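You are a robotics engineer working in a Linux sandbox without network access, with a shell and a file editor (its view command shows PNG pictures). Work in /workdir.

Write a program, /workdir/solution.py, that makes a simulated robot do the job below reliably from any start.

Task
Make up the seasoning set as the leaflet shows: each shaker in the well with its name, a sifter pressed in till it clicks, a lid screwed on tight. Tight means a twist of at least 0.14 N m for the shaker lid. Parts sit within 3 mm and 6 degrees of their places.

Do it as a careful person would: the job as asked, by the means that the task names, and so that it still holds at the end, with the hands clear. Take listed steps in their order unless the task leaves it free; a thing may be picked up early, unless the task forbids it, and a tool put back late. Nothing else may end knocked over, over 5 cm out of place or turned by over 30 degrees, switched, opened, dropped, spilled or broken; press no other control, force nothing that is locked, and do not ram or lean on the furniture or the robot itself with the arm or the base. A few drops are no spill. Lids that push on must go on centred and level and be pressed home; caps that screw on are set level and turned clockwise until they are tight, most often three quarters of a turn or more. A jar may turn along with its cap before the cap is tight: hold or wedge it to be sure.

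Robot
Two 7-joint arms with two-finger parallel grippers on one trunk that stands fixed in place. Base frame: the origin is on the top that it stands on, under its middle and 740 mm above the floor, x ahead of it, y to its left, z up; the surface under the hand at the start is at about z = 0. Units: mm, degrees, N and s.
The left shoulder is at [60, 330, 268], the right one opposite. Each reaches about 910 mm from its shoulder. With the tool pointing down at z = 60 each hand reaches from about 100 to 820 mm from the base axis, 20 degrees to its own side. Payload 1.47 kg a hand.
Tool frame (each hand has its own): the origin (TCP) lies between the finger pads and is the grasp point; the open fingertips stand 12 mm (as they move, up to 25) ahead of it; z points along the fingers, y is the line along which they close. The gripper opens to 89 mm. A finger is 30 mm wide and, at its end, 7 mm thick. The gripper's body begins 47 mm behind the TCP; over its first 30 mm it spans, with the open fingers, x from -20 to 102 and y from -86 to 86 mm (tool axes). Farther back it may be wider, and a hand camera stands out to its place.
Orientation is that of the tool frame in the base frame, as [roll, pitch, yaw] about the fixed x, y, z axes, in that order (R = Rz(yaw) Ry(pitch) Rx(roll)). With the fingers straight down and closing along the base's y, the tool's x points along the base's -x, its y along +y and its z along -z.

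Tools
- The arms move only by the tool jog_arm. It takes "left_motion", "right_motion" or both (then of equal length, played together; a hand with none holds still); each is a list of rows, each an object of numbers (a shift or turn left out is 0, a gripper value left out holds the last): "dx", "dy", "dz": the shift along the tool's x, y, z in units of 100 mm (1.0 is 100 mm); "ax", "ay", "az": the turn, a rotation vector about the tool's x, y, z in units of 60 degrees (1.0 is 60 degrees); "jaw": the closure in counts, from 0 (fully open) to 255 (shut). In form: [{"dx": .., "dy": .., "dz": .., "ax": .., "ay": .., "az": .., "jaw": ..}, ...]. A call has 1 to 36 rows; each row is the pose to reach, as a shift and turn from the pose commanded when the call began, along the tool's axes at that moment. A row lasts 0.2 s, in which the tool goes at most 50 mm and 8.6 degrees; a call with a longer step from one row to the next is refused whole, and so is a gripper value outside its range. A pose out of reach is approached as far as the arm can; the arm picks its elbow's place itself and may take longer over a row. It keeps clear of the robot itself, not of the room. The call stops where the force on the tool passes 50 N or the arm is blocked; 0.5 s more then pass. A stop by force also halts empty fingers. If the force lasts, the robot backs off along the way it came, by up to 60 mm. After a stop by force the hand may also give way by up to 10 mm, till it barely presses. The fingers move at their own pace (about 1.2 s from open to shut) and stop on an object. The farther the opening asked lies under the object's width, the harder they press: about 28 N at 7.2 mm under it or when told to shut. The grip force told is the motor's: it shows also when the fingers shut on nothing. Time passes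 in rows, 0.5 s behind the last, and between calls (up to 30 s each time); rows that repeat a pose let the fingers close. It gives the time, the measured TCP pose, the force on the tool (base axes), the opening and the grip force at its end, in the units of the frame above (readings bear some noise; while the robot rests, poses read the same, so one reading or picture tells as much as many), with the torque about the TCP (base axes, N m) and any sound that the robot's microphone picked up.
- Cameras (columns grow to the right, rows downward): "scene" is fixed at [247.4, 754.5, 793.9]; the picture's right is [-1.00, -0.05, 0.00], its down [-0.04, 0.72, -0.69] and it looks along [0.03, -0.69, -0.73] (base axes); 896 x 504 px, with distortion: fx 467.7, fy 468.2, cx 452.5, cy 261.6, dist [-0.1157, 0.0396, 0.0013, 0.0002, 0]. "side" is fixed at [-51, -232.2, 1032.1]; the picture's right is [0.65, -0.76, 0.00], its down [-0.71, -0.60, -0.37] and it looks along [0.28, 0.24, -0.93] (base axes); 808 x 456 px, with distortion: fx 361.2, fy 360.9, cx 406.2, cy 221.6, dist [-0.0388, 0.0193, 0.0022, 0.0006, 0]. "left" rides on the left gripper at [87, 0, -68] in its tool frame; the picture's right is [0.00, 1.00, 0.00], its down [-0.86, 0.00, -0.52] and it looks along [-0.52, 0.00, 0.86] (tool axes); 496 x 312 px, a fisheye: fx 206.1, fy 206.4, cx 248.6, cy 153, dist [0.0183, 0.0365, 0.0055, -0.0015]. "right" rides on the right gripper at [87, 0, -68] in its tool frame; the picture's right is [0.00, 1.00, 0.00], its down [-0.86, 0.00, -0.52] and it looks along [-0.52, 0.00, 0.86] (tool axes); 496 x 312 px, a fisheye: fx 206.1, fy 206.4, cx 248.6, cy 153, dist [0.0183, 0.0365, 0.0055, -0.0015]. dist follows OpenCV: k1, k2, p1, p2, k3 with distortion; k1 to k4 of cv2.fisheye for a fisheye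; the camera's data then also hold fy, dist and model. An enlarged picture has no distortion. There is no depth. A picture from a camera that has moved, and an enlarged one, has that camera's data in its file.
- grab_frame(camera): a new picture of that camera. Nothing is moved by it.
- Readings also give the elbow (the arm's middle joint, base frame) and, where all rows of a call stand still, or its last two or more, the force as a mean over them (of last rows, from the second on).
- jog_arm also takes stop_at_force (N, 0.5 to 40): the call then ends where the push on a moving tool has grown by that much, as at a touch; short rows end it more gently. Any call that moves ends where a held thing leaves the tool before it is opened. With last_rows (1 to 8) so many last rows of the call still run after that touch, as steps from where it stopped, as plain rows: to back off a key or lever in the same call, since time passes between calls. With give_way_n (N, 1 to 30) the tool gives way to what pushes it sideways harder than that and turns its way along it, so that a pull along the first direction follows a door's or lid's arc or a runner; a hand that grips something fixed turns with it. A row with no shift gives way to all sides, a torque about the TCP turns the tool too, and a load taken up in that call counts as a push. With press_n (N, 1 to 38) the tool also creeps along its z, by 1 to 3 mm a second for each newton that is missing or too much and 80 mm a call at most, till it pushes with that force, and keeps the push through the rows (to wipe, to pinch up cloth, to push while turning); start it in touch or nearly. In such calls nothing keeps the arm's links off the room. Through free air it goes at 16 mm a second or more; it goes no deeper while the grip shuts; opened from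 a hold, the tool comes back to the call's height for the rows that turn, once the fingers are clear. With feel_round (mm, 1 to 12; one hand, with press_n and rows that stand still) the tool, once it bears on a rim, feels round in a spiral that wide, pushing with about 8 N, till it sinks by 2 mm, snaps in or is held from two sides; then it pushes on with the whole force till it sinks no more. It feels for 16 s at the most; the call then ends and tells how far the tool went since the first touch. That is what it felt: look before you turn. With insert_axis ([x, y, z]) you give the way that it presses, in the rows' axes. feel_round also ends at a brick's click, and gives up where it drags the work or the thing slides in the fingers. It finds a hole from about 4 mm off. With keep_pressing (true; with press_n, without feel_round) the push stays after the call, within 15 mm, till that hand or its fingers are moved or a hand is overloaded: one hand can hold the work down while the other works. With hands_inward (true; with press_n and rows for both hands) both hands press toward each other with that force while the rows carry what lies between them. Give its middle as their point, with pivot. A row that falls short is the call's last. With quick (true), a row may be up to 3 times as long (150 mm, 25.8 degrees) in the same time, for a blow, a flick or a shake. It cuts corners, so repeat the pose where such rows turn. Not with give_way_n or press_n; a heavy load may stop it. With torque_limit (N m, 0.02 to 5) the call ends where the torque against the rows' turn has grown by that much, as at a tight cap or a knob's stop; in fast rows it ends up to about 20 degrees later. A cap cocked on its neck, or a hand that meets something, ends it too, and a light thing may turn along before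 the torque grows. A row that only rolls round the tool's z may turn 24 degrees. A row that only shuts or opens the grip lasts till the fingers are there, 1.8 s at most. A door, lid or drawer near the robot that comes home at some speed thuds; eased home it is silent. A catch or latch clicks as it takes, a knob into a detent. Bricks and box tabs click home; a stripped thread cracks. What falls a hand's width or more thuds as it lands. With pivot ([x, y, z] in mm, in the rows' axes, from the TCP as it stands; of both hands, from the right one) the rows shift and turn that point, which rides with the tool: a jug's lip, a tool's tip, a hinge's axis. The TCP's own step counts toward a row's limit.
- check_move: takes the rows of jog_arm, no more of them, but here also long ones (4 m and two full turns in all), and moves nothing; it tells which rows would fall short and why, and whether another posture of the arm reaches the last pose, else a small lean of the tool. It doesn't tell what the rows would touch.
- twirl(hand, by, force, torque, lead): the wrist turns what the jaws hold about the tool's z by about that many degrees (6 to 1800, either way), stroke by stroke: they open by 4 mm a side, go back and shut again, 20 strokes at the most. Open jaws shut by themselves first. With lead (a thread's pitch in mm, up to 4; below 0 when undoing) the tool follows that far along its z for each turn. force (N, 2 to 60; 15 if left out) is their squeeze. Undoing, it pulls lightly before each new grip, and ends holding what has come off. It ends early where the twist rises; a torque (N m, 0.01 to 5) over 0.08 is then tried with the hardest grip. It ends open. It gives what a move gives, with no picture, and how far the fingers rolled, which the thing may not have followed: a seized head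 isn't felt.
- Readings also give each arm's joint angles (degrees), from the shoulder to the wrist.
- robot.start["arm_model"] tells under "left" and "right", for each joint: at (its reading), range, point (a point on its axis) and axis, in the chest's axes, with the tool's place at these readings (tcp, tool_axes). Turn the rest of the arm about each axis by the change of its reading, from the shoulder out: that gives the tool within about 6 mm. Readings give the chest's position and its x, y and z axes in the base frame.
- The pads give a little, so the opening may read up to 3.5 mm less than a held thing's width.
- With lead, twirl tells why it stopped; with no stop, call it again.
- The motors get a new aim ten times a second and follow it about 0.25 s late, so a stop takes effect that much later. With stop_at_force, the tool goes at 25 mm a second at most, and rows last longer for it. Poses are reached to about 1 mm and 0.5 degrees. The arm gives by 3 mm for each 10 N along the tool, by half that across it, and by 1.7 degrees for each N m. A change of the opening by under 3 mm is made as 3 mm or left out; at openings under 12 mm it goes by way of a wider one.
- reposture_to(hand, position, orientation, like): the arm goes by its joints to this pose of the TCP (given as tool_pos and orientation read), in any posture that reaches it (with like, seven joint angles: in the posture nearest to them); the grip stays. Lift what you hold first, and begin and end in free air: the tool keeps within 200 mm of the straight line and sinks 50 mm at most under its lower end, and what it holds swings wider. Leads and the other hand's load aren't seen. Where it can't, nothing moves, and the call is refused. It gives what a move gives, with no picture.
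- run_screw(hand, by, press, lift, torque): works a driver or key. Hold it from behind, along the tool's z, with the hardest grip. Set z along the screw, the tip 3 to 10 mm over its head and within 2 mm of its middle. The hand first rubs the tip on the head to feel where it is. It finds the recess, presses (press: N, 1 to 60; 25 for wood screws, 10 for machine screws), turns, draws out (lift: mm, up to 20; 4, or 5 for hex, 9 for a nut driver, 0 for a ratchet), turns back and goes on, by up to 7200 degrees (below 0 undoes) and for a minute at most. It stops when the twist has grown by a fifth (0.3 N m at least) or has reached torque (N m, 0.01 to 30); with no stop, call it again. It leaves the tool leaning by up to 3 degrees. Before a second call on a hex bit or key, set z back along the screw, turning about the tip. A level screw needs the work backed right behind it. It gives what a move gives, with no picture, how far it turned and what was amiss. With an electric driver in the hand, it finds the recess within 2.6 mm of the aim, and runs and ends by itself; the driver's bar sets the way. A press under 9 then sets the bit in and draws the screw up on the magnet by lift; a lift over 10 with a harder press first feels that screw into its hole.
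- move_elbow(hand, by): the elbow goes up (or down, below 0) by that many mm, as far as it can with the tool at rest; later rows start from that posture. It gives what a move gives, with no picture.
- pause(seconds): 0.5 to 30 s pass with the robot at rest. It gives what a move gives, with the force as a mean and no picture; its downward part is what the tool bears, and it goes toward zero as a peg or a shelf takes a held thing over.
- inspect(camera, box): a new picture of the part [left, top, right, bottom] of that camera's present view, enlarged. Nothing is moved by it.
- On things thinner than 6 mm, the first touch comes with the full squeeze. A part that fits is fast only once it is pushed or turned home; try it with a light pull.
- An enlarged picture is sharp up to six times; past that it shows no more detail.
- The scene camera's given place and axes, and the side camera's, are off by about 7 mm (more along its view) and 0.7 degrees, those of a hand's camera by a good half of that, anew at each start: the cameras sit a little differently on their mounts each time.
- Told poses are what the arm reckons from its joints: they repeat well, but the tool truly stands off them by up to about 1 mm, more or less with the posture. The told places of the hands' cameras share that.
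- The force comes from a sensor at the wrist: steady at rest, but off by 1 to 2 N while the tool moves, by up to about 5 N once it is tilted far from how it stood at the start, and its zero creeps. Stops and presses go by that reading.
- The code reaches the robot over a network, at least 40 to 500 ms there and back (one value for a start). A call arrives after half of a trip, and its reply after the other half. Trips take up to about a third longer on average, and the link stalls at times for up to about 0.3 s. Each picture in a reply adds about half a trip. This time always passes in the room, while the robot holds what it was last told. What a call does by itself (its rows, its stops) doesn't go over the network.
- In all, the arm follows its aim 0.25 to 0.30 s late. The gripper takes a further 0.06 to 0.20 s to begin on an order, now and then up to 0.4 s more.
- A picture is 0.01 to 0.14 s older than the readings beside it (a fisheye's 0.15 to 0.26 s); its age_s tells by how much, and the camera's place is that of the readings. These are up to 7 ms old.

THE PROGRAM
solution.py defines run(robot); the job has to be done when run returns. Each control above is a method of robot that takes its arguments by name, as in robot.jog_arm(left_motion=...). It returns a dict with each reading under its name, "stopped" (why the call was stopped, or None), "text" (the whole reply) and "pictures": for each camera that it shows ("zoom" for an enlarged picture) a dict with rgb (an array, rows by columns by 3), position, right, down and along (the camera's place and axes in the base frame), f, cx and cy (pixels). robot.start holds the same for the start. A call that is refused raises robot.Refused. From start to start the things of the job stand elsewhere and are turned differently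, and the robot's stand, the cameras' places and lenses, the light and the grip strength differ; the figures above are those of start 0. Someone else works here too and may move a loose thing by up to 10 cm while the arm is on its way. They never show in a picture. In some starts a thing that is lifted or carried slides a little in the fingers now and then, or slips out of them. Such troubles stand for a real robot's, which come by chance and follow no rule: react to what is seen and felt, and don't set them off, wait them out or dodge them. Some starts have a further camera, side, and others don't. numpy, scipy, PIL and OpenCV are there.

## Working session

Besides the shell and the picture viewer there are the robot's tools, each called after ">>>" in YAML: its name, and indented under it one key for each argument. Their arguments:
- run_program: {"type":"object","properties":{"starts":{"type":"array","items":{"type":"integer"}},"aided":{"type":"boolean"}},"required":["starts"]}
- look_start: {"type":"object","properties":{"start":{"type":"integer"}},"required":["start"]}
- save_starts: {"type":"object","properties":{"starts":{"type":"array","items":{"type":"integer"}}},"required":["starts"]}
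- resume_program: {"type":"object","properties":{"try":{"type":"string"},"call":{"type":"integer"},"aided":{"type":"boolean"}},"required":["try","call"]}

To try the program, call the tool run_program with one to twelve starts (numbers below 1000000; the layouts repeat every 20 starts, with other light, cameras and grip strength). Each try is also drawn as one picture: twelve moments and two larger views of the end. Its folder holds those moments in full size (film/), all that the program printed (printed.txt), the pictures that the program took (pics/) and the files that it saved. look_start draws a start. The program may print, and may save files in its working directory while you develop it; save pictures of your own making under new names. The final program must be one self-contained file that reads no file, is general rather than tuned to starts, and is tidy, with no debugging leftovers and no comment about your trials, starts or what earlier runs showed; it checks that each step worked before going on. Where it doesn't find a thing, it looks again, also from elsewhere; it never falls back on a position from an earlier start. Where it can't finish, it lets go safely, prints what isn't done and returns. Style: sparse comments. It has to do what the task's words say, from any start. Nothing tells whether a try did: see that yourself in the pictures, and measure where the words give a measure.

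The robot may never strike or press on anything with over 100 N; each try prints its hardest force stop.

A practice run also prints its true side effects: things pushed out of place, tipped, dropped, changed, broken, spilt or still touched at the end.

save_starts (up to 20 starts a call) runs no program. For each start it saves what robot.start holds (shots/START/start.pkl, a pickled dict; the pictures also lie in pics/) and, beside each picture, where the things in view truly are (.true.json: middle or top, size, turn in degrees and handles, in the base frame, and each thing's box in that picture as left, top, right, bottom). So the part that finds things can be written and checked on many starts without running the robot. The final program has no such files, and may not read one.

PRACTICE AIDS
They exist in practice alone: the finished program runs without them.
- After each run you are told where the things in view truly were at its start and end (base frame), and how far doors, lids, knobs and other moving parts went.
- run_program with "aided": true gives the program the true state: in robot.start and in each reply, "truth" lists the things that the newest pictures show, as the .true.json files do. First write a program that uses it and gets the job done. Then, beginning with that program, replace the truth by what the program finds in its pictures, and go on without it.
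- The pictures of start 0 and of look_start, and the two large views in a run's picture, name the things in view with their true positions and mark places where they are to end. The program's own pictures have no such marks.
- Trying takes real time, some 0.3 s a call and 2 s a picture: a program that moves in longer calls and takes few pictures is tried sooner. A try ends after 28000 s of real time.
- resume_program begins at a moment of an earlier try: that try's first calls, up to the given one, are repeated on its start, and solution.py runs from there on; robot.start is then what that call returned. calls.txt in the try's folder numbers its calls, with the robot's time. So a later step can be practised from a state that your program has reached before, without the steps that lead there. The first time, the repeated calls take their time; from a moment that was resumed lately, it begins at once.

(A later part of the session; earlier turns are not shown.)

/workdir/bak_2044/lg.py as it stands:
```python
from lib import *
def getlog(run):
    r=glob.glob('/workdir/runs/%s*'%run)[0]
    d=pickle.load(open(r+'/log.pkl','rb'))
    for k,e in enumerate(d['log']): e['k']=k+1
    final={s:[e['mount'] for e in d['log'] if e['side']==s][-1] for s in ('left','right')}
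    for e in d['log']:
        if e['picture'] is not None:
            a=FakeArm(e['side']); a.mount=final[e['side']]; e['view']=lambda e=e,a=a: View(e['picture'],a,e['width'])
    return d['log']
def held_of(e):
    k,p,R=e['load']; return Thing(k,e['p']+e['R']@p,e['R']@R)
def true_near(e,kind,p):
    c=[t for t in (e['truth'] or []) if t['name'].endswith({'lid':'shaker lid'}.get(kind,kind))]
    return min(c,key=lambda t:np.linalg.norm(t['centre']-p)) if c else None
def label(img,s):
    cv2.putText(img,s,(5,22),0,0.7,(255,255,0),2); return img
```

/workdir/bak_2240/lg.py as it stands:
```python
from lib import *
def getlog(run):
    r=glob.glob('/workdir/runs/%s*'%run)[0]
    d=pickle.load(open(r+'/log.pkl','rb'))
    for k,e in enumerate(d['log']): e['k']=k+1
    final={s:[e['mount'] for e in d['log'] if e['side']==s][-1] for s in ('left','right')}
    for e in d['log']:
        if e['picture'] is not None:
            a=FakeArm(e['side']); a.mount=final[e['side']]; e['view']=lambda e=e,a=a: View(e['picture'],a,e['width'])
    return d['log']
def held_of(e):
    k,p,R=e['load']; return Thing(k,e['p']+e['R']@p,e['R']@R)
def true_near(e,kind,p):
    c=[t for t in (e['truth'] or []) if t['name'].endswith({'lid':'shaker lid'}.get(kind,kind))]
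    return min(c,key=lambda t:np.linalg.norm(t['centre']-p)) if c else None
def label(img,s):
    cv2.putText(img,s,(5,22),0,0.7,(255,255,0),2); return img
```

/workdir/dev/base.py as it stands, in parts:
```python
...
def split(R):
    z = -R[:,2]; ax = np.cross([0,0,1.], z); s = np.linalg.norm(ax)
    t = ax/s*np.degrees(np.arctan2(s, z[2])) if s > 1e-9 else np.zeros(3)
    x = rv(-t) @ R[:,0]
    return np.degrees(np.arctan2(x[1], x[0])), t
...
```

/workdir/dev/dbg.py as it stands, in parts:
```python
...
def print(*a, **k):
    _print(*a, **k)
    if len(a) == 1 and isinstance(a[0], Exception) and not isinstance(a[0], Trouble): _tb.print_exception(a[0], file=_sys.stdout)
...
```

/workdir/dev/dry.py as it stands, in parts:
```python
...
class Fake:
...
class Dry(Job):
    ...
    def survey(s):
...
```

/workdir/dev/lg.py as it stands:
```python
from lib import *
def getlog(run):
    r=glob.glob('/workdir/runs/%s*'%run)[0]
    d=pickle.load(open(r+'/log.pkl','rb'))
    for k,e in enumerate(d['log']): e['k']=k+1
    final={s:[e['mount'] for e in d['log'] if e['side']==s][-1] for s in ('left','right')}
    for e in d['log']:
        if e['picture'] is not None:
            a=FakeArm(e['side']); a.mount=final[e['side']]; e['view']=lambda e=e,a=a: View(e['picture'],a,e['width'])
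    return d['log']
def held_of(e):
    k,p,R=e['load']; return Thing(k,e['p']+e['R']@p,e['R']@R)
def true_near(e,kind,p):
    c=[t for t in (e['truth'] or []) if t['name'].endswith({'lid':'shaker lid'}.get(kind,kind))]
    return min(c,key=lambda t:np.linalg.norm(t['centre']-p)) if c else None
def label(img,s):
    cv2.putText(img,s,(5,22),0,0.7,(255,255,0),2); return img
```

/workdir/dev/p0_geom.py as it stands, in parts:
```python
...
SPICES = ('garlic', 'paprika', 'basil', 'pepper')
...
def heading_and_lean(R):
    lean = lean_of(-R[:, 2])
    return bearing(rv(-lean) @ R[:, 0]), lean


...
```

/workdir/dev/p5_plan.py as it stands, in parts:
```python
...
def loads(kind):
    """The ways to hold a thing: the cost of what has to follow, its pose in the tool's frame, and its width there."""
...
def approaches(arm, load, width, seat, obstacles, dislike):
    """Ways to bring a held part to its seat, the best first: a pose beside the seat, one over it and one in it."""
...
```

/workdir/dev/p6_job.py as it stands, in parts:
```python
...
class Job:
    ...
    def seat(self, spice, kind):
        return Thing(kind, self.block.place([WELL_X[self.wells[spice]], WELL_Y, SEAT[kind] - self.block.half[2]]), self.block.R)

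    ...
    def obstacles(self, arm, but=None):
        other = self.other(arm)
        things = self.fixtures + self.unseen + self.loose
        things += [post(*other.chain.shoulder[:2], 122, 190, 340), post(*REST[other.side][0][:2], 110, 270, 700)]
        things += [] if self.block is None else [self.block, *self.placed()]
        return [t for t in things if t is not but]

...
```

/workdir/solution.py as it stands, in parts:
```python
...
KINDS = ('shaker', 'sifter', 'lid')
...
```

```bash
cat /tmp/d0.txt; kill -- -$(cat /tmp/bash_jobs.1000/2bc0bce7acf5/pid); cd /workdir/dev; cat > t_19.py <<'E'
import sys; sys.argv=sys.argv[:1]
exec(open('dry.py').read().split("if __name__")[0])
for n in (19,1):
  f=Fake(n); j=Dry(f,None); j.survey()
  print([(t['name'],t['centre'],t['yaw']) for t in f.truth if t['name'] in('seasoning block','seasoning set leaflet')], j.unseen[0].p, [t.kind for t in j.boards])
  for t in j.loose: print('  ',t.name,t.p,round(t.tilt))
  for spice in SPICES:
    for kind in KINDS:
      _,load,width=loads(kind)[0]
      print(spice,kind,j.seat(spice,kind).p,[[float(round(c,1)) for c,_ in itertools.islice(approaches(a,load,width,j.seat(spice,kind),j.obstacles(a),j.disfavour),3)] for a in j.arms])
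E
timeout 200 python3 t_19.py
```

```text
0 hops 232 cpu 73 parts 0 left | regrasps 4 l basil@[447. 426.] t90>[440. 510.] t90; l basil@[440. 510.] t90>[440. 495.] t0; r sifter@[ 126. -240.] t0>[170. -45.] t0; r lid@[ 220. -321.] t20>[ 365. -285.] t0  
[('seasoning block', [202.0, 204.0, 15.0], -101.0), ('seasoning set leaflet', [482.0, 212.0, 133.0], -89.0)] [455. 212. 132.] ['shaker board', 'lid board']
   garlic [357. 506.  21.] 90
   paprika [227. 555.  46.] 0
   basil [262. 456.  46.] 0
   pepper [167. 501.  46.] 0
   sifter [153. -43.  16.] 0
   sifter [ 153. -115.   16.] 0
   sifter [266.   1.  12.] 42
   sifter [242. -89.  16.] 0
   lid [  75. -215.   10.] 0
   lid [ 185. -194.   20.] 0
   lid [ 314. -107.   20.] 0
   lid [ 333. -190.   20.] 0
garlic shaker [235. 312.  46.] [[], []]
garlic sifter [235. 312.  80.] [[], []]
garlic lid [235. 312.  80.] [[], []]
paprika shaker [221. 239.  46.] [[], []]
paprika sifter [221. 239.  80.] [[9.1, 9.8, 9.9], []]
paprika lid [221. 239.  80.] [[], []]
basil shaker [207. 165.  46.] [[4.0, 8.2, 10.0], [1.4, 7.4]]
basil sifter [207. 165.  80.] [[2.5, 2.9, 2.9], [1.9, 2.9, 3.5]]
basil lid [207. 165.  80.] [[3.3, 3.9, 4.4], [1.9, 3.5, 4.4]]
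pepper shaker [192.  91.  46.] [[0.1, 0.6, 6.1], [0.0, 0.0, 6.0]]
pepper sifter [192.  91.  80.] [[0.0, 0.1, 0.4], [0.0, 0.0, 0.4]]
pepper lid [192.  91.  80.] [[0.1, 0.4, 0.7], [0.0, 0.4, 0.4]]
[('seasoning block', [261.0, 155.0, 15.0], -97.0), ('seasoning set leaflet', [527.0, 160.0, 133.0], -90.0)] [500. 160. 132.] ['lid board']
   garlic [341. 502.  46.] 0
   paprika [276. 481.  46.] 0
   basil [397. 396.  21.] 90
   pepper [277. 359.  46.] 0
   sifter [203. -93.  16.] 0
   sifter [  42. -217.    6.] 0
   sifter [ 299. -104.   16.] 0
   sifter [ 275. -165.   16.] 0
   lid [ 207. -261.   20.] 0
   lid [ 304. -264.   20.] 0
   lid [377. -55.  16.] 20
   lid [ 372. -192.   20.] 0
garlic shaker [287. 265.  46.] [[3.0, 6.9, 8.6], [5.4, 11.4]]
garlic sifter [287. 265.  80.] [[1.7, 1.7, 2.3], [7.7, 8.4, 8.5]]
garlic lid [287. 265.  80.] [[2.4, 3.0, 3.6], [7.7, 8.4, 8.5]]
paprika shaker [277. 191.  46.] [[0.8, 3.1, 6.7], [2.4, 2.7, 8.4]]
paprika sifter [277. 191.  80.] [[0.3, 0.5, 1.3], [2.4, 2.7, 2.8]]
paprika lid [277. 191.  80.] [[1.2, 1.3, 1.8], [2.4, 2.8, 3.1]]
basil shaker [268. 116.  46.] [[0.0, 0.0, 6.0], [0.0, 0.0, 6.0]]
basil sifter [268. 116.  80.] [[0.0, 0.0, 0.4], [0.0, 0.0, 0.4]]
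basil lid [268. 116.  80.] [[0.0, 0.4, 0.4], [0.0, 0.4, 0.4]]
pepper shaker [259.  42.  46.] [[0.0, 0.0, 6.0], [0.0, 0.0, 6.0]]
pepper sifter [259.  42.  80.] [[0.0, 0.0, 0.4], [0.4, 0.4, 0.5]]
pepper lid [259.  42.  80.] [[0.0, 0.4, 0.4], [0.4, 0.5, 0.6]]
```

```bash
cd /workdir/dev; cat e_reach.py; cut -c1-220 /workdir/runs/011_start108/printed.txt | head -70; python3 - <<'E'
from lg import *
L=getlog('021_start209')
for a,b in zip(L,L[1:]):
    if b['control']=='twirl': print(b['side'],a['q'].round(),b['q'].round(),round(heading_and_lean(a['R'])[0]),round(heading_and_lean(b['R'])[0]))
print([e['q'].round() for e in L if 'park/travel/rest' in e['where'] and e['side']=='left'][:8])
print([e['q'].round() for e in L if 'park/travel/rest' in e['where'] and e['side']=='right'][:8])
E
```

```text
def run(robot):
    readings = dict(robot.start)
    L, Rr = (Arm(robot, s, readings) for s in ('left','right'))
    obs=[Thing('leaflet',[480,274,133],yawed(-84)@rv([-27,0,0]))]
    def probe(arm,p,R):
        whole=np.r_[arm.R.T@(np.array(p)-arm.p)/100, rotvec(arm.R.T@R)/60]
        r=robot.check_move(**{arm.side+'_motion':[dict(zip(('dx','dy','dz','ax','ay','az'),whole.tolist()))]})
        return r['text'].replace('\n',' | ').replace('hand would fall short: row 1 (row 1:','')[:110]
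    def go(arm,p,R):
        try: arm.travel(p,R,obs); print('ok',arm.side,p,arm.joints.round(),np.round(readings[arm.side+'_elbow'])); return True
        except Trouble as e: print('no',arm.side,p,str(e)[:40])
    def err(arm,p,R): return str((arm.p-p).round(1))+str(rotvec(arm.R@R.T).round(1))
    def descend(arm,p,R,zs):
        out='  '+err(arm,p,R)
        for z,kw in zs:
            q=at_height(p,z); r=arm.line(q,R,**kw); out+=' >'+err(arm,q,R)+(r['stopped'] or '')
        print(out, arm.joints.round())
    go(Rr,[440,-300,300],facing(20))
    for a in (3,93,-87):
        p=np.array([225,315,140.]); R=facing(a)
        if go(L,p,R):
            print('  ',probe(L,at_height(p,68),R))
            descend(L,p,R,[(95,{}),(95,{}),(68,dict(step=4,stop_at_force=8)),(140,{})])
    p=np.array([235,100,140.]); R=facing(3)
    if go(L,p,R): descend(L,p,R,[(95,{}),(95,{}),(68,dict(step=4,stop_at_force=8)),(140,{})])
    go(L,[330,560,300],facing(30))
    p=np.array([225,315,150.])
    for a in (90,30,-30):
        R=facing(a)
        if go(Rr,p,R): descend(Rr,p,R,[(120,{}),(120,{}),(105,dict(step=3,stop_at_force=8)),(150,{})])
    go(Rr,[225,315,105],facing(0))
    for a in (60,100,140,179,-60,-100): print('  roll',a,probe(Rr,Rr.p,facing(a)))
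    p=np.array([235,100,150.]); R=facing(30)
    if go(Rr,p,R): descend(Rr,p,R,[(120,{}),(120,{}),(105,dict(step=3,stop_at_force=8)),(150,{})])
    for d in ([0.5,0,0],[0.5,0,0],[0,0.5,0],[0,0.5,0],[-0.3,0,0],[0,-0.3,0],[2,0,0]):
        p0=Rr.p; Rr.line(p0+d); print('  step',d,(Rr.p-p0).round(1))
ok right [440, -300, 300] [  9. -19.  -4. 124.  -1.  75. -14.] [  14. -341.  562.]
ok left [225. 315. 140.] [  8. -72.  -4. 178.  -4.  73.  11.] [-198.  372.  410.]
   every row is in reach
  [-0.3  0.   0.2][-0.2 -0.1 -0. ] >[-0.2  0.  -0.6][ 0.1  0.1 -0.1] >[ 0.7 -0.3  0.6][ 0.2  0.  -0.1] >[-0.1  0.4 -0.3][-0.2 -0.  -0. ] >[-0.1 -0.3 -0.2][ 0.  -0.1  0. ] [ 60. -98. -48. 173. -49. 103.  58.]
ok left [225. 315. 140.] [ 12. -71.  -8. 178.  -8.  74. 105.] [-194.  391.  411.]
   every row is in reach
  [ 0.2 -0.3  0. ][0.1 0.  0.2] >[-0.3  0.4 -0.4][-0.1  0.1 -0.3] >[0.2 0.3 0.6][ 0.1 -0.1  0.1] >[-0.1 -1.1 -0.3][-0.2 -0.   0. ] >[0.2 0.4 0. ][-0.1 -0.2  0. ] [ 59. -98. -48. 173. -49. 103. 147.]
ok left [225. 315. 140.] [ 14. -72. -10. 178. -10.  74. -73.] [-192.  403.  409.]
   every row is in reach
  [-0.2 -0.2 -0.2][0.1 0.1 0. ] >[ 0.5  0.  -0.1][-0.2 -0.1  0. ] >[ 0.3 -0.3  0.3][-0.1 -0.1  0. ] >[-0.6  0.7 -0.1][ 0.  -0.1  0.1] >[0.1 0.  0.2][0.4 0.  0.1] [ 62. -99. -48. 173. -50. 104. -31.]
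ok left [235. 100. 140.] [ 47. -29.   6. 160.   4.  50.  53.] [-10. 399. 549.]
  [-0.3 -0.3 -0.4][ 0.2  0.  -0.3] >[-0.1  0.8  0. ][-0.2  0.1  0.2] >[ 0.5 -1.1  0.3][ 0.1 -0.2  0.2] >[-0.1  0.7  0.2][-0.3  0.1 -0.3] >[-0.2 -0.1 -0.4][0.2 0.1 0.2] [ 48. -29.   5. 160.   3.  50.  53.]
ok left [330, 560, 300] [-27. -25. -11. 129.  -5.  76.  -6.] [-13. 305. 556.]
ok right [225. 315. 150.] [ 74.  44.   3.  66.  -2.  70. -14.] [124. -97. 442.]
  [ 0.1 -0.1 -0.4][0.1 0.1 0. ] >[-0.5  0.6  1.5][0.1 0.1 0. ] >[ 0.4 -0.3 -0.1][-0.2 -0.4  0. ] >[ 0.   0.1 -0.6][ 0.   0.1 -0. ] >[ 0.4 -0.4 -0.8][ 0.   0.1 -0. ] [ 74.  44.   3.  66.  -2.  70. -13.]
ok right [225. 315. 150.] [75. 44.  0. 66. -0. 70. 46.] [120. -96. 442.]
  [ 0.4 -0.1  0.5][0.1 0.1 0. ] >[-0.8  0.2 -0.1][-0.1  0.1  0.1] >[ 0.2 -0.4 -0.1][0.1 0.1 0.1] >[0.7 0.6 0.2][-0.1  0.1  0.1] >[-1.  -0.3 -0.7][-0.2 -0.4 -0.4] [76. 44.  0. 66. -1. 70. 46.]
ok right [225. 315. 150.] [ 78.  44.  -4.  66.   3.  70. 104.] [113. -94. 442.]
  [ 0.   0.4 -0.3][ 0.1 -0.1 -0. ] >[ 0.2 -0.1  1.9][ 0.1 -0.1 -0. ] >[ 0.2  0.1 -1. ][ 0.1 -0.1 -0. ] >[ 0.  -0.5 -0.4][-0.4  0.1 -0. ] >[-0.1 -0.2 -0.6][ 0.1 -0.1 -0. ] [ 78.  44.  -4.  66.   3.  70. 104.]
ok right [225, 315, 105] [75. 46.  1. 70. -1. 64. 76.] [124. -90. 432.]
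  roll 60 every row is in reach
  roll 100 every row is in reach
  roll 140 every row is in reach
  roll 179 right  the arm would meet the other arm; short by 0.0 mm and 28.0 degrees; no clear posture reaches the last p
  roll -60 every row is in reach
  roll -100 every row is in reach
ok right [235. 100. 150.] [ 64.   4.   3. 126.   0.  50.  38.] [  89. -262.  556.]
  [ 0.1 -0.9 -0.1][ 0.4  0.1 -0.1] >[0.2 0.5 0.5][-0.6  0.   0. ] >[ 0.2  0.1 -0.7][-0.1 -0.3 -0. ] >[-0.2  0.6 -0.1][ 0.1  0.2 -0.1] >[-0.7 -0.6  0.9][0.3 0.2 0. ] [ 64.   4.   4. 126.  -0.  50.  38.]
  step [0.5, 0, 0] [ 1.1 -0.4 -0.3]
  step [0.5, 0, 0] [0.5 0.8 0.1]
  step [0, 0.5, 0] [0. 0. 0.]
  step [0, 0.5, 0] [0. 0. 0.]
  step [-0.3, 0, 0] [-1.1  0.5 -0.2]
  step [0, -0.3, 0] [0.1 0.  0. ]
  step [2, 0, 0] [2.6 0.1 0. ]
left [ 22. -40.  -2. 172.  -1.  47.  35.] [ 38. -41. -22. 172. -19.  48. -86.] 14 -120
right [  75.   23.   -9.  108.    4.   49. -115.] [ 71.  23.  -5. 109.   3.  47.  30.] 179 35
left [ 54. -18.  -8. 157.  -3.  41.  49.] [ 73. -19. -28. 157. -13.  41. -80.] -1 -137
right [  55.    0.    4.  139.    0.   41. -120.] [ 41.   1.  18. 139.  -1.  40.  16.] 179 43
[array([-31., -25.,  -8., 129.,  -3.,  76.,  -7.]), array([-33., -25.,  -6., 129.,  -3.,  76.,  -8.]), array([-32., -24.,  -7., 128.,  -3.,  76.,  -8.]), array([-32., -24.,  -7., 129.,  -3.,  76.,  -8.]), array([-26., -25., -12., 128.,  -5.,  76.,  -6.])]
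[array([  8., -19.,  -3., 124.,  -1.,  75., -15.]), array([ 10., -19.,  -4., 124.,  -2.,  75., -14.]), array([  2., -19.,   2., 124.,   1.,  75., -16.]), array([ 18., -19., -11., 124.,  -4.,  75., -12.]), array([  2., -19.,   2., 124.,   1.,  75., -16.]), array([ 11., -19.,  -5., 124.,  -2.,  75., -14.])]
```

```bash
cd /workdir/dev; ls -la; wc -l p*.py; cat build.sh; cat p0_geom.py
```

```text
total 128368
drwxr-xr-x  2 agent agent      4096 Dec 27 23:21 .
drwxr-xr-x 12 agent agent      4096 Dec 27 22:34 ..
-rw-r--r--  1 agent agent       251 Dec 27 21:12 a.txt
-rw-r--r--  1 agent agent       166 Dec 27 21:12 b.txt
-rw-r--r--  1 agent agent      4051 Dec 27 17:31 base.py
-rwxr-xr-x  1 agent agent       325 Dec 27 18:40 build.sh
-rw-r--r--  1 agent agent      9893 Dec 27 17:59 cal.pkl
-rw-r--r--  1 agent agent       744 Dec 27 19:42 calls.py
-rw-r--r--  1 agent agent       241 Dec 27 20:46 capdata.py
-rw-r--r--  1 agent agent 127026875 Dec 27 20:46 caps.pkl
-rw-r--r--  1 agent agent      2853 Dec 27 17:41 collect.py
-rw-r--r--  1 agent agent       203 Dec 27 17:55 data.py
-rw-r--r--  1 agent agent      5482 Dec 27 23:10 dbg.py
-rw-r--r--  1 agent agent       597 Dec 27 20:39 drops.py
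-rw-r--r--  1 agent agent      5413 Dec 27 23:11 dry.py
-rw-r--r--  1 agent agent      1703 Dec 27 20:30 e1.py
-rw-r--r--  1 agent agent      2048 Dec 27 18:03 e_reach.py
-rw-r--r--  1 agent agent       610 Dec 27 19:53 ed.py
-rw-r--r--  1 agent agent      1503 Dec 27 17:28 exp.py
-rw-r--r--  1 agent agent   2520512 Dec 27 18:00 faces.pkl
-rw-r--r--  1 agent agent      1277 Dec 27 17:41 fake.py
-rw-r--r--  1 agent agent      2678 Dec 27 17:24 kin.py
-rw-r--r--  1 agent agent       814 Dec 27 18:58 lg.py
-rw-r--r--  1 agent agent      1843 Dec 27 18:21 lib.py
-rw-r--r--  1 agent agent       618 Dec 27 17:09 mont.py
-rw-r--r--  1 agent agent       731 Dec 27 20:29 offjob.py
-rw-r--r--  1 agent agent      6563 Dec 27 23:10 p0_geom.py
-rw-r--r--  1 agent agent     14240 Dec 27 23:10 p1_arm.py
-rw-r--r--  1 agent agent      2686 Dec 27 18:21 p2_view.py
-rw-r--r--  1 agent agent     11991 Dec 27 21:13 p3_fit.py
-rw-r--r--  1 agent agent     12129 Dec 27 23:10 p4_find.py
-rw-r--r--  1 agent agent      9683 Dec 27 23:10 p5_plan.py
-rw-r--r--  1 agent agent     24524 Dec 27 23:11 p6_job.py
-rw-r--r--  1 agent agent   1492424 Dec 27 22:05 self.pkl
-rw-r--r--  1 agent agent     13430 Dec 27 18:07 shakers.pkl
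-rw-r--r--  1 agent agent       766 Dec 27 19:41 show.py
-rw-r--r--  1 agent agent       574 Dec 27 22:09 sm.py
-rw-r--r--  1 agent agent      4713 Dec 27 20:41 stray.py
-rw-r--r--  1 agent agent       292 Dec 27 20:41 t1.py
-rw-r--r--  1 agent agent       899 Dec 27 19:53 t2.py
-rw-r--r--  1 agent agent       627 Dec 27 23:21 t_19.py
-rw-r--r--  1 agent agent       411 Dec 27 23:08 t_202.py
-rw-r--r--  1 agent agent       660 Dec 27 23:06 t_203.py
-rw-r--r--  1 agent agent       653 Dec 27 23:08 t_206.py
-rw-r--r--  1 agent agent       976 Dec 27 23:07 t_207.py
-rw-r--r--  1 agent agent       489 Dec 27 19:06 t_a.py
-rw-r--r--  1 agent agent      1370 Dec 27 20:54 t_c2.py
-rw-r--r--  1 agent agent      1225 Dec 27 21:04 t_c3.py
-rw-r--r--  1 agent agent      1365 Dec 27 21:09 t_c4.py
-rw-r--r--  1 agent agent      1255 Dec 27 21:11 t_c5.py
-rw-r--r--  1 agent agent       605 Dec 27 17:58 t_cal.py
-rw-r--r--  1 agent agent      1588 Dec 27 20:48 t_caps.py
-rw-r--r--  1 agent agent      1592 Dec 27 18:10 t_find.py
-rw-r--r--  1 agent agent       950 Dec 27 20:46 t_flip.py
-rw-r--r--  1 agent agent       549 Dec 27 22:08 t_fol.py
-rw-r--r--  1 agent agent       823 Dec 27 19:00 t_held.py
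-rw-r--r--  1 agent agent       896 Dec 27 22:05 t_ins.py
-rw-r--r--  1 agent agent       974 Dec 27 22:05 t_jumps.py
-rw-r--r--  1 agent agent       688 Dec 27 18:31 t_lab.py
-rw-r--r--  1 agent agent       725 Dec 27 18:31 t_lab2.py
-rw-r--r--  1 agent agent      2575 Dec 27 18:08 t_lid.py
-rw-r--r--  1 agent agent       454 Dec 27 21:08 t_loads.py
-rw-r--r--  1 agent agent       826 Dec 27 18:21 t_read.py
-rw-r--r--  1 agent agent      2830 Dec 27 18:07 t_reg.py
-rw-r--r--  1 agent agent      2191 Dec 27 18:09 t_reg2.py
-rw-r--r--  1 agent agent      1608 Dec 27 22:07 t_seat.py
-rw-r--r--  1 agent agent      1135 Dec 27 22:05 t_self.py
-rw-r--r--  1 agent agent      1019 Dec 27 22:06 t_self2.py
-rw-r--r--  1 agent agent      1050 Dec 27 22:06 t_self3.py
-rw-r--r--  1 agent agent      1271 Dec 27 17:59 t_sh.py
-rw-r--r--  1 agent agent      1277 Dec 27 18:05 t_sh2.py
-rw-r--r--  1 agent agent      1847 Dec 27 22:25 t_sm.py
-rw-r--r--  1 agent agent       404 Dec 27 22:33 t_sm2.py
-rw-r--r--  1 agent agent      2687 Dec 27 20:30 x_drop.py
-rw-r--r--  1 agent agent       535 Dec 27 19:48 x_head.py
-rw-r--r--  1 agent agent       716 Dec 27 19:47 x_release.py
-rw-r--r--  1 agent agent      2737 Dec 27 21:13 x_stress.py
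  197 p0_geom.py
  280 p1_arm.py
   60 p2_view.py
  213 p3_fit.py
  232 p4_find.py
  184 p5_plan.py
  496 p6_job.py
 1662 total
#!/bin/bash
# build.sh [debug files...]
cd /workdir/dev
python3 - "$@" <<'P'
import sys, glob
parts=[open(f).read().strip('\n') for f in sorted(glob.glob('p[0-9]_*.py'))+sys.argv[1:]]
open('/workdir/solution.py','w').write('\n\n\n'.join(parts)+'\n')
P
python3 -m py_compile /workdir/solution.py && wc -l /workdir/solution.py
"""Makes up the seasoning set: shakers into their wells, sifters pressed in, lids screwed on."""
import functools
import heapq
import itertools
import re
from collections import namedtuple

import cv2
import numpy as np
from scipy.optimize import linear_sum_assignment
from scipy.spatial.transform import Rotation

UP = np.array([0.0, 0.0, 1.0])
FLIP = np.diag([1.0, -1.0, -1.0])
SPICES = ('garlic', 'paprika', 'basil', 'pepper')

# Sizes in mm. A thing's frame has its origin in the middle and z along its axis.
SIZE = {'shaker': (42, 42, 72), 'sifter': (34, 34, 11), 'lid': (42, 42, 20), 'neck': (34, 34, 0), 'block': (304, 96, 30),
        'leaflet': (420, 4, 297), 'lid board': (220, 220, 10), 'shaker board': (190, 190, 10)}
ROUND = ('sifter', 'lid', 'post')
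WELL_X, WELL_Y, WELL_WIDTH, WELL_FLOOR = (-112.5, -37.5, 37.5, 112.5), 12.0, 44.0, 10.0
BOARD_TOP = 10.0
LEAFLET_LEAN = 27.0
NECK_WIDTH, NECK_TOP = 34.0, WELL_FLOOR + 72
SIFTER_TOP = NECK_TOP + 4
LID_TOP = NECK_TOP + 8
THREAD_PITCH, LID_TORQUE = 4.0, 0.25

CAMERA_AT = np.array([87.0, 0.0, -68.0])
CAMERA_AXES = np.array([[0, 1, 0], [-0.8557, 0, -0.5175], [-0.5175, 0, 0.8557]])
OPEN, AJAR = 89.0, 54.0
CLEARANCE = 16.0
TRIES = 4  # with one grip


class Trouble(Exception):
    """A step did not work out."""


class Shifted(Trouble):
    """A held thing is no longer held as it was."""


class Slipped(Shifted):
    """A held thing has left the fingers."""

    def __init__(self, part):
        super().__init__(f'the {part.name} has slipped out of the fingers')
        self.part = part


# ---------------------------------------------------------------- geometry

def rv(degrees):
    return Rotation.from_rotvec(degrees, degrees=True).as_matrix()


def rotvec(R):
    return Rotation.from_matrix(R).as_rotvec(degrees=True)


def ry(a):
    c, s = np.cos(a), np.sin(a)
    o = np.zeros_like(c)
    return np.stack([c, o, s, o, o + 1, o, -s, o, c], -1).reshape(np.shape(c) + (3, 3))


def rz(a):
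    c, s = np.cos(a), np.sin(a)
    o = np.zeros_like(c)
    return np.stack([c, -s, o, s, c, o, o, o, o + 1], -1).reshape(np.shape(c) + (3, 3))


def yawed(degrees):
    return rz(np.radians(degrees))


def wrap(angle, period=360):
    return (angle + period / 2) % period - period / 2


def unit(v):
    return v / (np.linalg.norm(v, axis=-1, keepdims=True) + 1e-12)


def bearing(v):
    return np.degrees(np.arctan2(v[1], v[0]))


def at_height(p, z):
    return np.array([p[0], p[1], z], float)


def lean_of(axis):
    """The rotation vector that takes the vertical to an axis."""
    across = np.cross(UP, axis)
    return unit(across) * np.degrees(np.arctan2(np.linalg.norm(across), axis[2]))


def facing(heading, pitch=0.0):
    """Fingers down, the camera's side toward heading; pitch swings the fingers to that side."""
    return yawed(heading) @ FLIP @ ry(np.radians(pitch))


def heading_and_lean(R):
    lean = lean_of(-R[:, 2])
    return bearing(rv(-lean) @ R[:, 0]), lean


def lattice(low, high, step):
    """Points on the faces of a box."""
    ticks = [np.linspace(a, b, int(np.ceil(abs(b - a) / step)) + 1) for a, b in zip(low, high)]
    points = np.stack(np.meshgrid(*ticks, indexing='ij'), -1).reshape(-1, 3)
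    return points[(np.isclose(points, low) | np.isclose(points, high)).any(1)]


class Thing:
    def __init__(self, kind, p, R=np.eye(3), size=None, name=None):
        self.kind, self.name = kind, name or kind
        self.p, self.R = np.array(p, float), np.array(R, float)
        self.half = np.array(SIZE[kind] if size is None else size, float) / 2
        self.score = self.match = 0.0

    def moved(self, p, R=None):
        return Thing(self.kind, p, self.R if R is None else R, 2 * self.half, self.name)

    def place(self, points):
        return np.asarray(points, float) @ self.R.T + self.p

    def outline(self, margin=0.0, step=14):
        """Points on the thing's surface, or a margin outside it."""
        points = lattice(-self.half - margin, self.half + margin, step)
        if self.kind in ROUND:
            points[:, :2] = unit(points[:, :2]) * np.abs(points[:, :2]).max(1, keepdims=True)
        return self.place(points)

    @property
    def tilt(self):
        return np.degrees(np.arccos(np.clip(self.R[2, 2], -1, 1)))

    @property
    def yaw(self):
        return bearing(self.R[:, 0])

    def distance(self, points):
        """Signed distance of points from the thing."""
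        local = (points - self.p) @ self.R
        if self.kind in ROUND:
            return box_distance(np.stack([np.hypot(local[..., 0], local[..., 1]), local[..., 2]], -1), self.half[1:])
        return box_distance(local, self.half)

    def hides(self, points, eye):
        """Whether the thing's box lies between the eye and each point."""
        start, way = (eye - self.p) @ self.R, (points - eye) @ self.R
        way = np.where(np.abs(way) < 1e-6, 1e-6, way)
        a, b = (-self.half - start) / way, (self.half - start) / way
        enter, leave = np.minimum(a, b).max(-1), np.maximum(a, b).min(-1)
        return (enter < leave) & (enter < 0.99) & (leave > 0)


TABLE = Thing('table', (300, 0, -50), size=(3000, 3000, 100))


def box_distance(local, half):
    out = np.abs(local) - half
    return np.linalg.norm(np.maximum(out, 0), axis=-1) + np.minimum(out.max(-1), 0)


def tip_reach(width):
    """How far the fingertips stand ahead of the TCP: the fingers swing on 55 mm links."""
    return np.sqrt(55 ** 2 - (width / 2 - 9) ** 2) - 30


def finger_boxes(width):
    y, z = width / 2, tip_reach(width)
    boxes = [((-15, y, z - 9), (15, y + 7, z)), ((-15, y, z - 42), (15, y + 13.5, z - 9)),
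             ((-15, y, z - 58), (15, y + 22, z - 42)), ((-15, y, z - 90), (15, y + 43, z - 58))]
    return boxes + [((a[0], -b[1], a[2]), (b[0], -a[1], b[2])) for a, b in boxes]


HAND_BODY = np.vstack([lattice(*box, 22) for box in (
    ((-22, -52, -77), (22, 52, -47)), ((-42, -55, -150), (42, 55, -77)), ((-68, -25, -170), (-42, 25, -95)),
    ((66, -20, -92), (104, 20, -47)), ((42, -10, -125), (66, 10, -75)), ((-48, -48, -290), (48, 48, -150)))])


@functools.lru_cache(64)
def hand_points(width):
    return np.vstack([HAND_BODY] + [lattice(*box, 8 if box[1][2] > 0 else 16) for box in finger_boxes(width)])


def gap(points, obstacles):
    """The least distance of some points from a list of things."""
    low, high = points.min(0), points.max(0)
    near = [t for t in obstacles if (np.maximum(low - t.p, t.p - high) < np.abs(t.R) @ t.half + 40).all()]
    return min([40.0] + [t.distance(points).min() for t in near])
```

```bash
cd /workdir/dev; cat p1_arm.py
```

```text
# ---------------------------------------------------------------- arms

class Chain:
    """Closed-form kinematics of one arm, from the model that the robot tells."""

    def __init__(self, model, chest):
        points = np.array(model['point'] + [model['tcp']], float)
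        axes = np.array(model['axis'], float)
        for j, angle in enumerate(model['at']):
            back = rv(-angle * axes[j] / np.linalg.norm(axes[j]))
            points[j + 1:] = (points[j + 1:] - points[j]) @ back.T + points[j]
            axes[j + 1:] = axes[j + 1:] @ back.T
        self.sign = np.sign(axes[:, 1] + axes[:, 2])
        self.limits = np.array(model['range'], float)
        self.shoulder = points[0] + chest
        self.upper, self.fore, self.hand = np.diff(points[[0, 3, 5, 7]], axis=0) * [1, 0, 1]

    def postures(self, p, R):
        """All postures (degrees) that reach a pose, with three points at the elbow and three more along the forearm."""
        q7 = np.radians(np.arange(-174.0, 175, 2))
        R6 = R @ np.diag([-1.0, -1, 1]) @ rz(-q7)
        reach = p - R6 @ self.hand - self.shoulder
        a, b = np.linalg.norm(self.upper), np.linalg.norm(self.fore)
        with np.errstate(invalid='ignore'):
            bend = np.arccos(((reach ** 2).sum(1) - a * a - b * b) / (2 * a * b))
            q4 = bend + np.arctan2(*self.upper[::2]) - np.arctan2(*self.fore[::2])
            v = ry(-q4) @ self.upper + self.fore
            u = np.einsum('nji,nj->ni', R6, reach)
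            q5 = np.arcsin(-u[:, 1] / v[:, 0])
        q4, q7, u, v, R6 = (np.concatenate([x, x]) for x in (q4, q7, u, v, R6))
        q5 = np.r_[q5, np.pi - q5]
        q6 = np.arctan2(v[:, 0] * np.cos(q5), v[:, 2]) - np.arctan2(u[:, 0], u[:, 2])
        R4 = R6 @ ry(-q6) @ rz(-q5)
        R3 = R4 @ ry(-q4)
        q1 = np.arctan2(R3[:, 1, 2], R3[:, 0, 2])
        q2 = np.arccos(np.clip(R3[:, 2, 2], -1, 1))
        q3 = np.arctan2(R3[:, 2, 1], -R3[:, 2, 0])
        q = np.degrees(np.c_[q1, q2, q3, q4, q5, q6, q7])
        q = np.r_[q, q * [1, -1, 1, 1, 1, 1, 1] + [180, 0, 180, 0, 0, 0, 0]] * self.sign
        q[:, [0, 2, 4, 5]] = wrap(q[:, [0, 2, 4, 5]])
        elbow = self.shoulder + R3 @ self.upper
        forearm = [elbow + R4 @ (self.fore * (1, 1, share)) for share in (0, 0.5, 0.75, 1)]
        outline = np.stack([elbow, elbow - R3[:, :, 0] * self.upper[0], *forearm], 1)
        outline = np.r_[outline, outline]
        ok = ((q > self.limits[:, 0]) & (q < self.limits[:, 1])).all(1)
        return q[ok], outline[ok]

    def rated(self, p, R):
        """Postures for a pose and their costs: elbow up, joints off their ends, links clear of wall, pole and shoulder."""
        q, outline = self.postures(p, R)
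        margin = np.minimum(q - self.limits[:, 0], self.limits[:, 1] - q)
        margin[:, 3] = 2 * np.minimum(q[:, 3] - 30, margin[:, 3])
        sideways = np.abs((outline[:, 0] - self.shoulder) @ unit(np.cross(UP, p - self.shoulder)))
        outward = -outline[:, :3, 1].min(1) - 330
        hand = np.broadcast_to(p - np.outer((60, 130, 200), R[:, 2]), (len(q), 3, 3))
        links = (np.concatenate([outline[:, 3:], hand], 1) - self.shoulder) @ yawed(self.sign[0] * q[:, 0])
        room = np.minimum(np.linalg.norm(np.abs(links) - (0, 70, 0), axis=2).min(1) - 124,
                          np.linalg.norm(outline[:, :, :2], axis=2).min(1) - 75)
        cost = ((np.clip(30 - margin, 0, None) ** 2).sum(1) / 100 + (sideways / 130) ** 2 + (q[:, 2] / 120) ** 2
                + (q[:, 4] / 120) ** 2 + (np.clip(outward - 45, 0, None) / 15) ** 2 + (np.clip(20 - room, 0, None) / 10) ** 2)
        ok = (outline[:, 0, 2] > 290) & (outward < 85) & (room > 0) & (margin.min(1) > 4) & (np.abs(q[:, 4]) < 120)
        return q[ok], cost[ok]

    def strain(self, p, R):
        crossing = max(-p[1] * np.sign(self.shoulder[1]) - 130, 0) / 25
        return min(self.rated(p, R)[1], default=np.inf) + crossing

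    def easiest(self, p, R):
        q, cost = self.rated(p, R)
        return q[cost.argmin()]

    def roll(self, q):
        """How far the hand is rolled clockwise from having its camera outward."""
        return self.sign[6] * q[6]

    def follow(self, poses, start=None):
        """The cheapest run of postures through some poses, and its cost; the arm never swings over to another posture."""
        layers = [] if start is None else [(np.array([start]), np.zeros(1), None)]
        for p, R in poses:
            q, cost = self.rated(p, R)
            came = None
            if layers and len(q):
                before, spent, _ = layers[-1]
                change = q[:, None] - before
                total = spent + (change ** 2) @ [0.3, 1, 0.3, 1, 1, 1, 0.2] / 40 ** 2
                total += ((change[..., 0] + change[..., 2]) / 40) ** 2
                slope = np.sin(np.radians(np.maximum(np.abs(q[:, None, 1]), np.abs(before[:, 1]))))
                swing = np.abs(change[..., [0, 2]]).max(-1) * slope
                total[(swing > 35) | (np.abs(change[..., [1, 3, 4, 5]]).max(-1) > 60)] = np.inf
                came = total.argmin(1)
                cost = cost + total.min(1)
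            if not np.isfinite(cost).any():
                return None, np.inf
            layers.append((q, cost, came))
        index, run = layers[-1][1].argmin(), []
        for q, _, came in layers[::-1][:len(poses)]:
            run.append(q[index])
            index = came[index] if came is not None else 0
        return run[::-1], layers[-1][1].min()


class Arm:
    def __init__(self, robot, side, readings):
        self.robot, self.side, self.readings = robot, side, readings
        self.chain = Chain(robot.start['arm_model'][side], np.array(robot.start['chest position']))
        self.lens = robot.start['pictures'][side]
        self.mount = np.zeros(6)
        self.load = None  # the held thing, in the tool's frame
        self.gripped = 0.0  # the opening at which it was taken
        self.faults = 0  # tries that have failed with this grip
        self.heard = ''

    @property
    def p(self):
        return np.array(self.readings[self.side + '_tool_pos'], float)

    @property
    def R(self):
        return Rotation.from_euler('xyz', self.readings[self.side + '_orientation'], degrees=True).as_matrix()

    @property
    def joints(self):
        return np.array(self.readings[self.side + '_joint angles'], float)

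    @property
    def width(self):
        return self.readings[self.side + '_gripper_width']

    @property
    def held(self):
        return self.load.moved(self.p + self.R @ self.load.p, self.R @ self.load.R)

    def call(self, control, **arguments):
        try:
            reply = getattr(self.robot, control)(**arguments)
        except self.robot.Refused as refusal:
            raise Trouble(f'{control} was refused: {refusal}')
        self.readings.update(reply)
        self.heard += ' '.join(re.findall('heard:.*', reply['text']))
        if self.load is None:
            return reply
        if 'left the tool' in (reply['stopped'] or ''):
            self.rest()
        if self.width < 0.65 * self.gripped:
            lost, self.load = self.held, None
            raise Slipped(lost)
        if self.load.kind == 'shaker' and self.width < NECK_WIDTH + 4 < self.gripped:
            self.load.p -= 32 * self.load.R[:, 2]
            self.gripped, self.faults = self.width, TRIES
            raise Shifted(f'the {self.load.name} hangs by its neck')
        return reply

    def jog(self, rows, **options):
        return self.call('jog_arm', **{self.side + '_motion': rows}, **options)

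    def line(self, p, R, step, **options):
        shift, turn = self.R.T @ (p - self.p), rotvec(self.R.T @ R)
        count = int(np.clip(np.ceil(max(np.linalg.norm(shift) / step, np.linalg.norm(turn) / 6)), 1, 36))
        whole = np.r_[shift / 100, turn / 60]
        return self.jog([dict(zip(('dx', 'dy', 'dz', 'ax', 'ay', 'az'), (whole * (i + 1) / count).tolist()))
                         for i in range(count)], **options)

    def glide(self, p, R=None):
        """A straight move through free air."""
        R = self.R if R is None else R
        for _ in range(2):
            stopped = self.line(p, R, 14)['stopped']
            if stopped:
                raise Trouble(stopped)
            if np.linalg.norm(self.p - p) < 4:
                return
        raise Trouble(f'the {self.side} arm fell short')

    def feel(self, p, force, step=2.0):
        """A slow straight move that ends at a touch; tells whether it did."""
        return bool(self.line(p, self.R, step, stop_at_force=force)['stopped'])

    def settle(self, p, R, slack=0.25):
        """Works off the last millimetre."""
        for k in range(10):
            miss, turn = p - self.p, rotvec(R @ self.R.T)
            if max(np.linalg.norm(miss * (1, 1, 0.3)), 0.6 * np.linalg.norm(turn)) < slack + 0.06 * k:
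                break
            self.line(self.p + 0.6 * miss, rv(0.6 * turn) @ self.R, 5)

    def grip(self, width):
        self.jog([{'jaw': float(np.clip(255 * (1 - width / OPEN), 0, 255))}])

    def release(self):
        self.load = None
        self.grip(self.width + 11)

    def rest(self):
        self.call('pause', seconds=0.5)

    def shape(self):
        return np.vstack([hand_points(self.width)] + ([] if self.load is None else [self.load.outline()]))

    def route(self, p, R, height, ease, haste, arc):
        """Poses from here to a goal: up, across at a height, down.

        The way across may ease in to a handy reach, do its turning early or late, and arc round the shoulder."""
        shoulder = self.chain.shoulder[:2]
        (a0, lean0), (a1, lean1) = heading_and_lean(self.R), heading_and_lean(R)
        out0, out1 = self.p[:2] - shoulder, p[:2] - shoulder
        if ease:
            out0, out1 = (unit(out) * np.clip(np.linalg.norm(out), 280, 600) for out in (out0, out1))
        b0, b1 = bearing(out0), bearing(out1)
        guess0, guess1 = b0 - self.chain.roll(self.joints), b1 - self.chain.roll(self.chain.easiest(p, R))
        a0, a1 = guess0 + wrap(a0 - guess0), guess1 + wrap(a1 - guess1)
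        z0, z1 = max(height, self.p[2]), max(height, p[2])
        turns = max(abs(a1 - a0) / 100, np.linalg.norm(lean1 - lean0) / 20) * (1 + abs(haste))
        count = int(np.ceil(max(np.linalg.norm(out1 - out0) / 130, abs(b1 - b0) / 25, turns, abs(z1 - z0) / 130, 1)))
        raised = at_height(shoulder + out0, z0)
        poses = [(raised, self.R)] if np.linalg.norm(raised - self.p) > 3 else []
        for t in np.arange(1, count + 1) / count:
            out, turned_by = out0 + t * (out1 - out0), np.clip(t + haste * min(t, 1 - t), 0, 1)
            if arc:
                radius = (1 - t) * np.linalg.norm(out0) + t * np.linalg.norm(out1)
                out = yawed(b0 + t * (b1 - b0))[:2, 0] * radius
            poses.append((at_height(shoulder + out, z0 + t * (z1 - z0)),
                          rv(lean0 + turned_by * (lean1 - lean0)) @ facing(a0 + turned_by * (a1 - a0))))
        return poses + [(p, R)] * int(np.linalg.norm(poses[-1][0] - p) > 1)

    def clears(self, poses, obstacles):
        """Whether a route keeps its distance; near its ends it only has to come no closer than they are."""
        shape, poses = self.shape(), [(self.p, self.R)] + poses
        ends = [(p, min(gap(shape @ R.T + p, obstacles) - 1, CLEARANCE)) for p, R in (poses[0], poses[-1])]
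        for (p0, R0), (p1, R1) in zip(poses, poses[1:]):
            turn = rotvec(R0.T @ R1)
            for t in np.arange(1, 7) / 6:
                p = p0 + t * (p1 - p0)
                needed = min(least + np.linalg.norm((p - end)[:2]) / 5 for end, least in ends)
                if gap(shape @ (R0 @ rv(t * turn)).T + p, obstacles) < min(needed, CLEARANCE):
                    return False
        return True

    def travel(self, p, R, obstacles, onward=()):
        """Goes to a pose through free air, arriving in a posture that suits the poses to follow."""
        p = np.array(p, float)
        if self.chain.strain(p, R) == np.inf:
            raise Trouble(f'the {self.side} arm cannot reach {p.round()}')
        lowest, ways = min(self.p[2], p[2]), []
        for height in [lowest] + [z for z in (110, 140, 175, 220, 270, 330) if z > lowest + 10]:
            for haste, ease, arc in itertools.product((0, 1, -1), (False, True), (True, False)):
                if (haste or ease) and ways:
                    break
                poses = self.route(p, R, height, ease, haste, arc)
                if self.clears(poses, obstacles):
                    run, cost = self.chain.follow(poses + list(onward), self.joints)
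                    ways += [] if run is None else [(cost / len(run) + height / 30, poses, run)]
            if any(way[0] < height / 30 + 2.5 for way in ways):
                break
        if not ways:
            raise Trouble(f'the {self.side} arm finds no way to {p.round()}')
        for (point, frame), q in zip(*min(ways, key=lambda way: way[0])[1:]):
            angles = Rotation.from_matrix(frame).as_euler('xyz', degrees=True)
            reply = self.call('reposture_to', hand=self.side, position=point.tolist(),
                              orientation=angles.tolist(), like=q.tolist())
            if reply['stopped']:
                self.rest()
                raise Trouble(reply['stopped'])
        self.rest()

    def picture(self, points):
        """An enlarged picture that takes in some points."""
        rays = (points - self.p - self.R @ CAMERA_AT) @ self.R @ CAMERA_AXES.T
        angle = np.arctan2(np.hypot(rays[:, 0], rays[:, 1]), rays[:, 2])[:, None]
        bent = angle * np.polyval([*self.lens['dist'][::-1], 1], angle ** 2)
        pixels = (self.lens['cx'], self.lens['cy']) + self.lens['f'] * bent * unit(rays[:, :2])
        box = np.clip(np.r_[pixels.min(0), pixels.max(0)], 0, np.tile(self.lens['rgb'].shape[1::-1], 2))
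        if min(box[2:] - box[:2]) < 15:
            raise Trouble(f'the place is out of the {self.side} camera\'s view')
        return self.zoom(box)

    def zoom(self, box):
        reply = self.call('inspect', camera=self.side, box=[int(v) for v in box])
        return View(reply['pictures']['zoom'], self, self.width)
```

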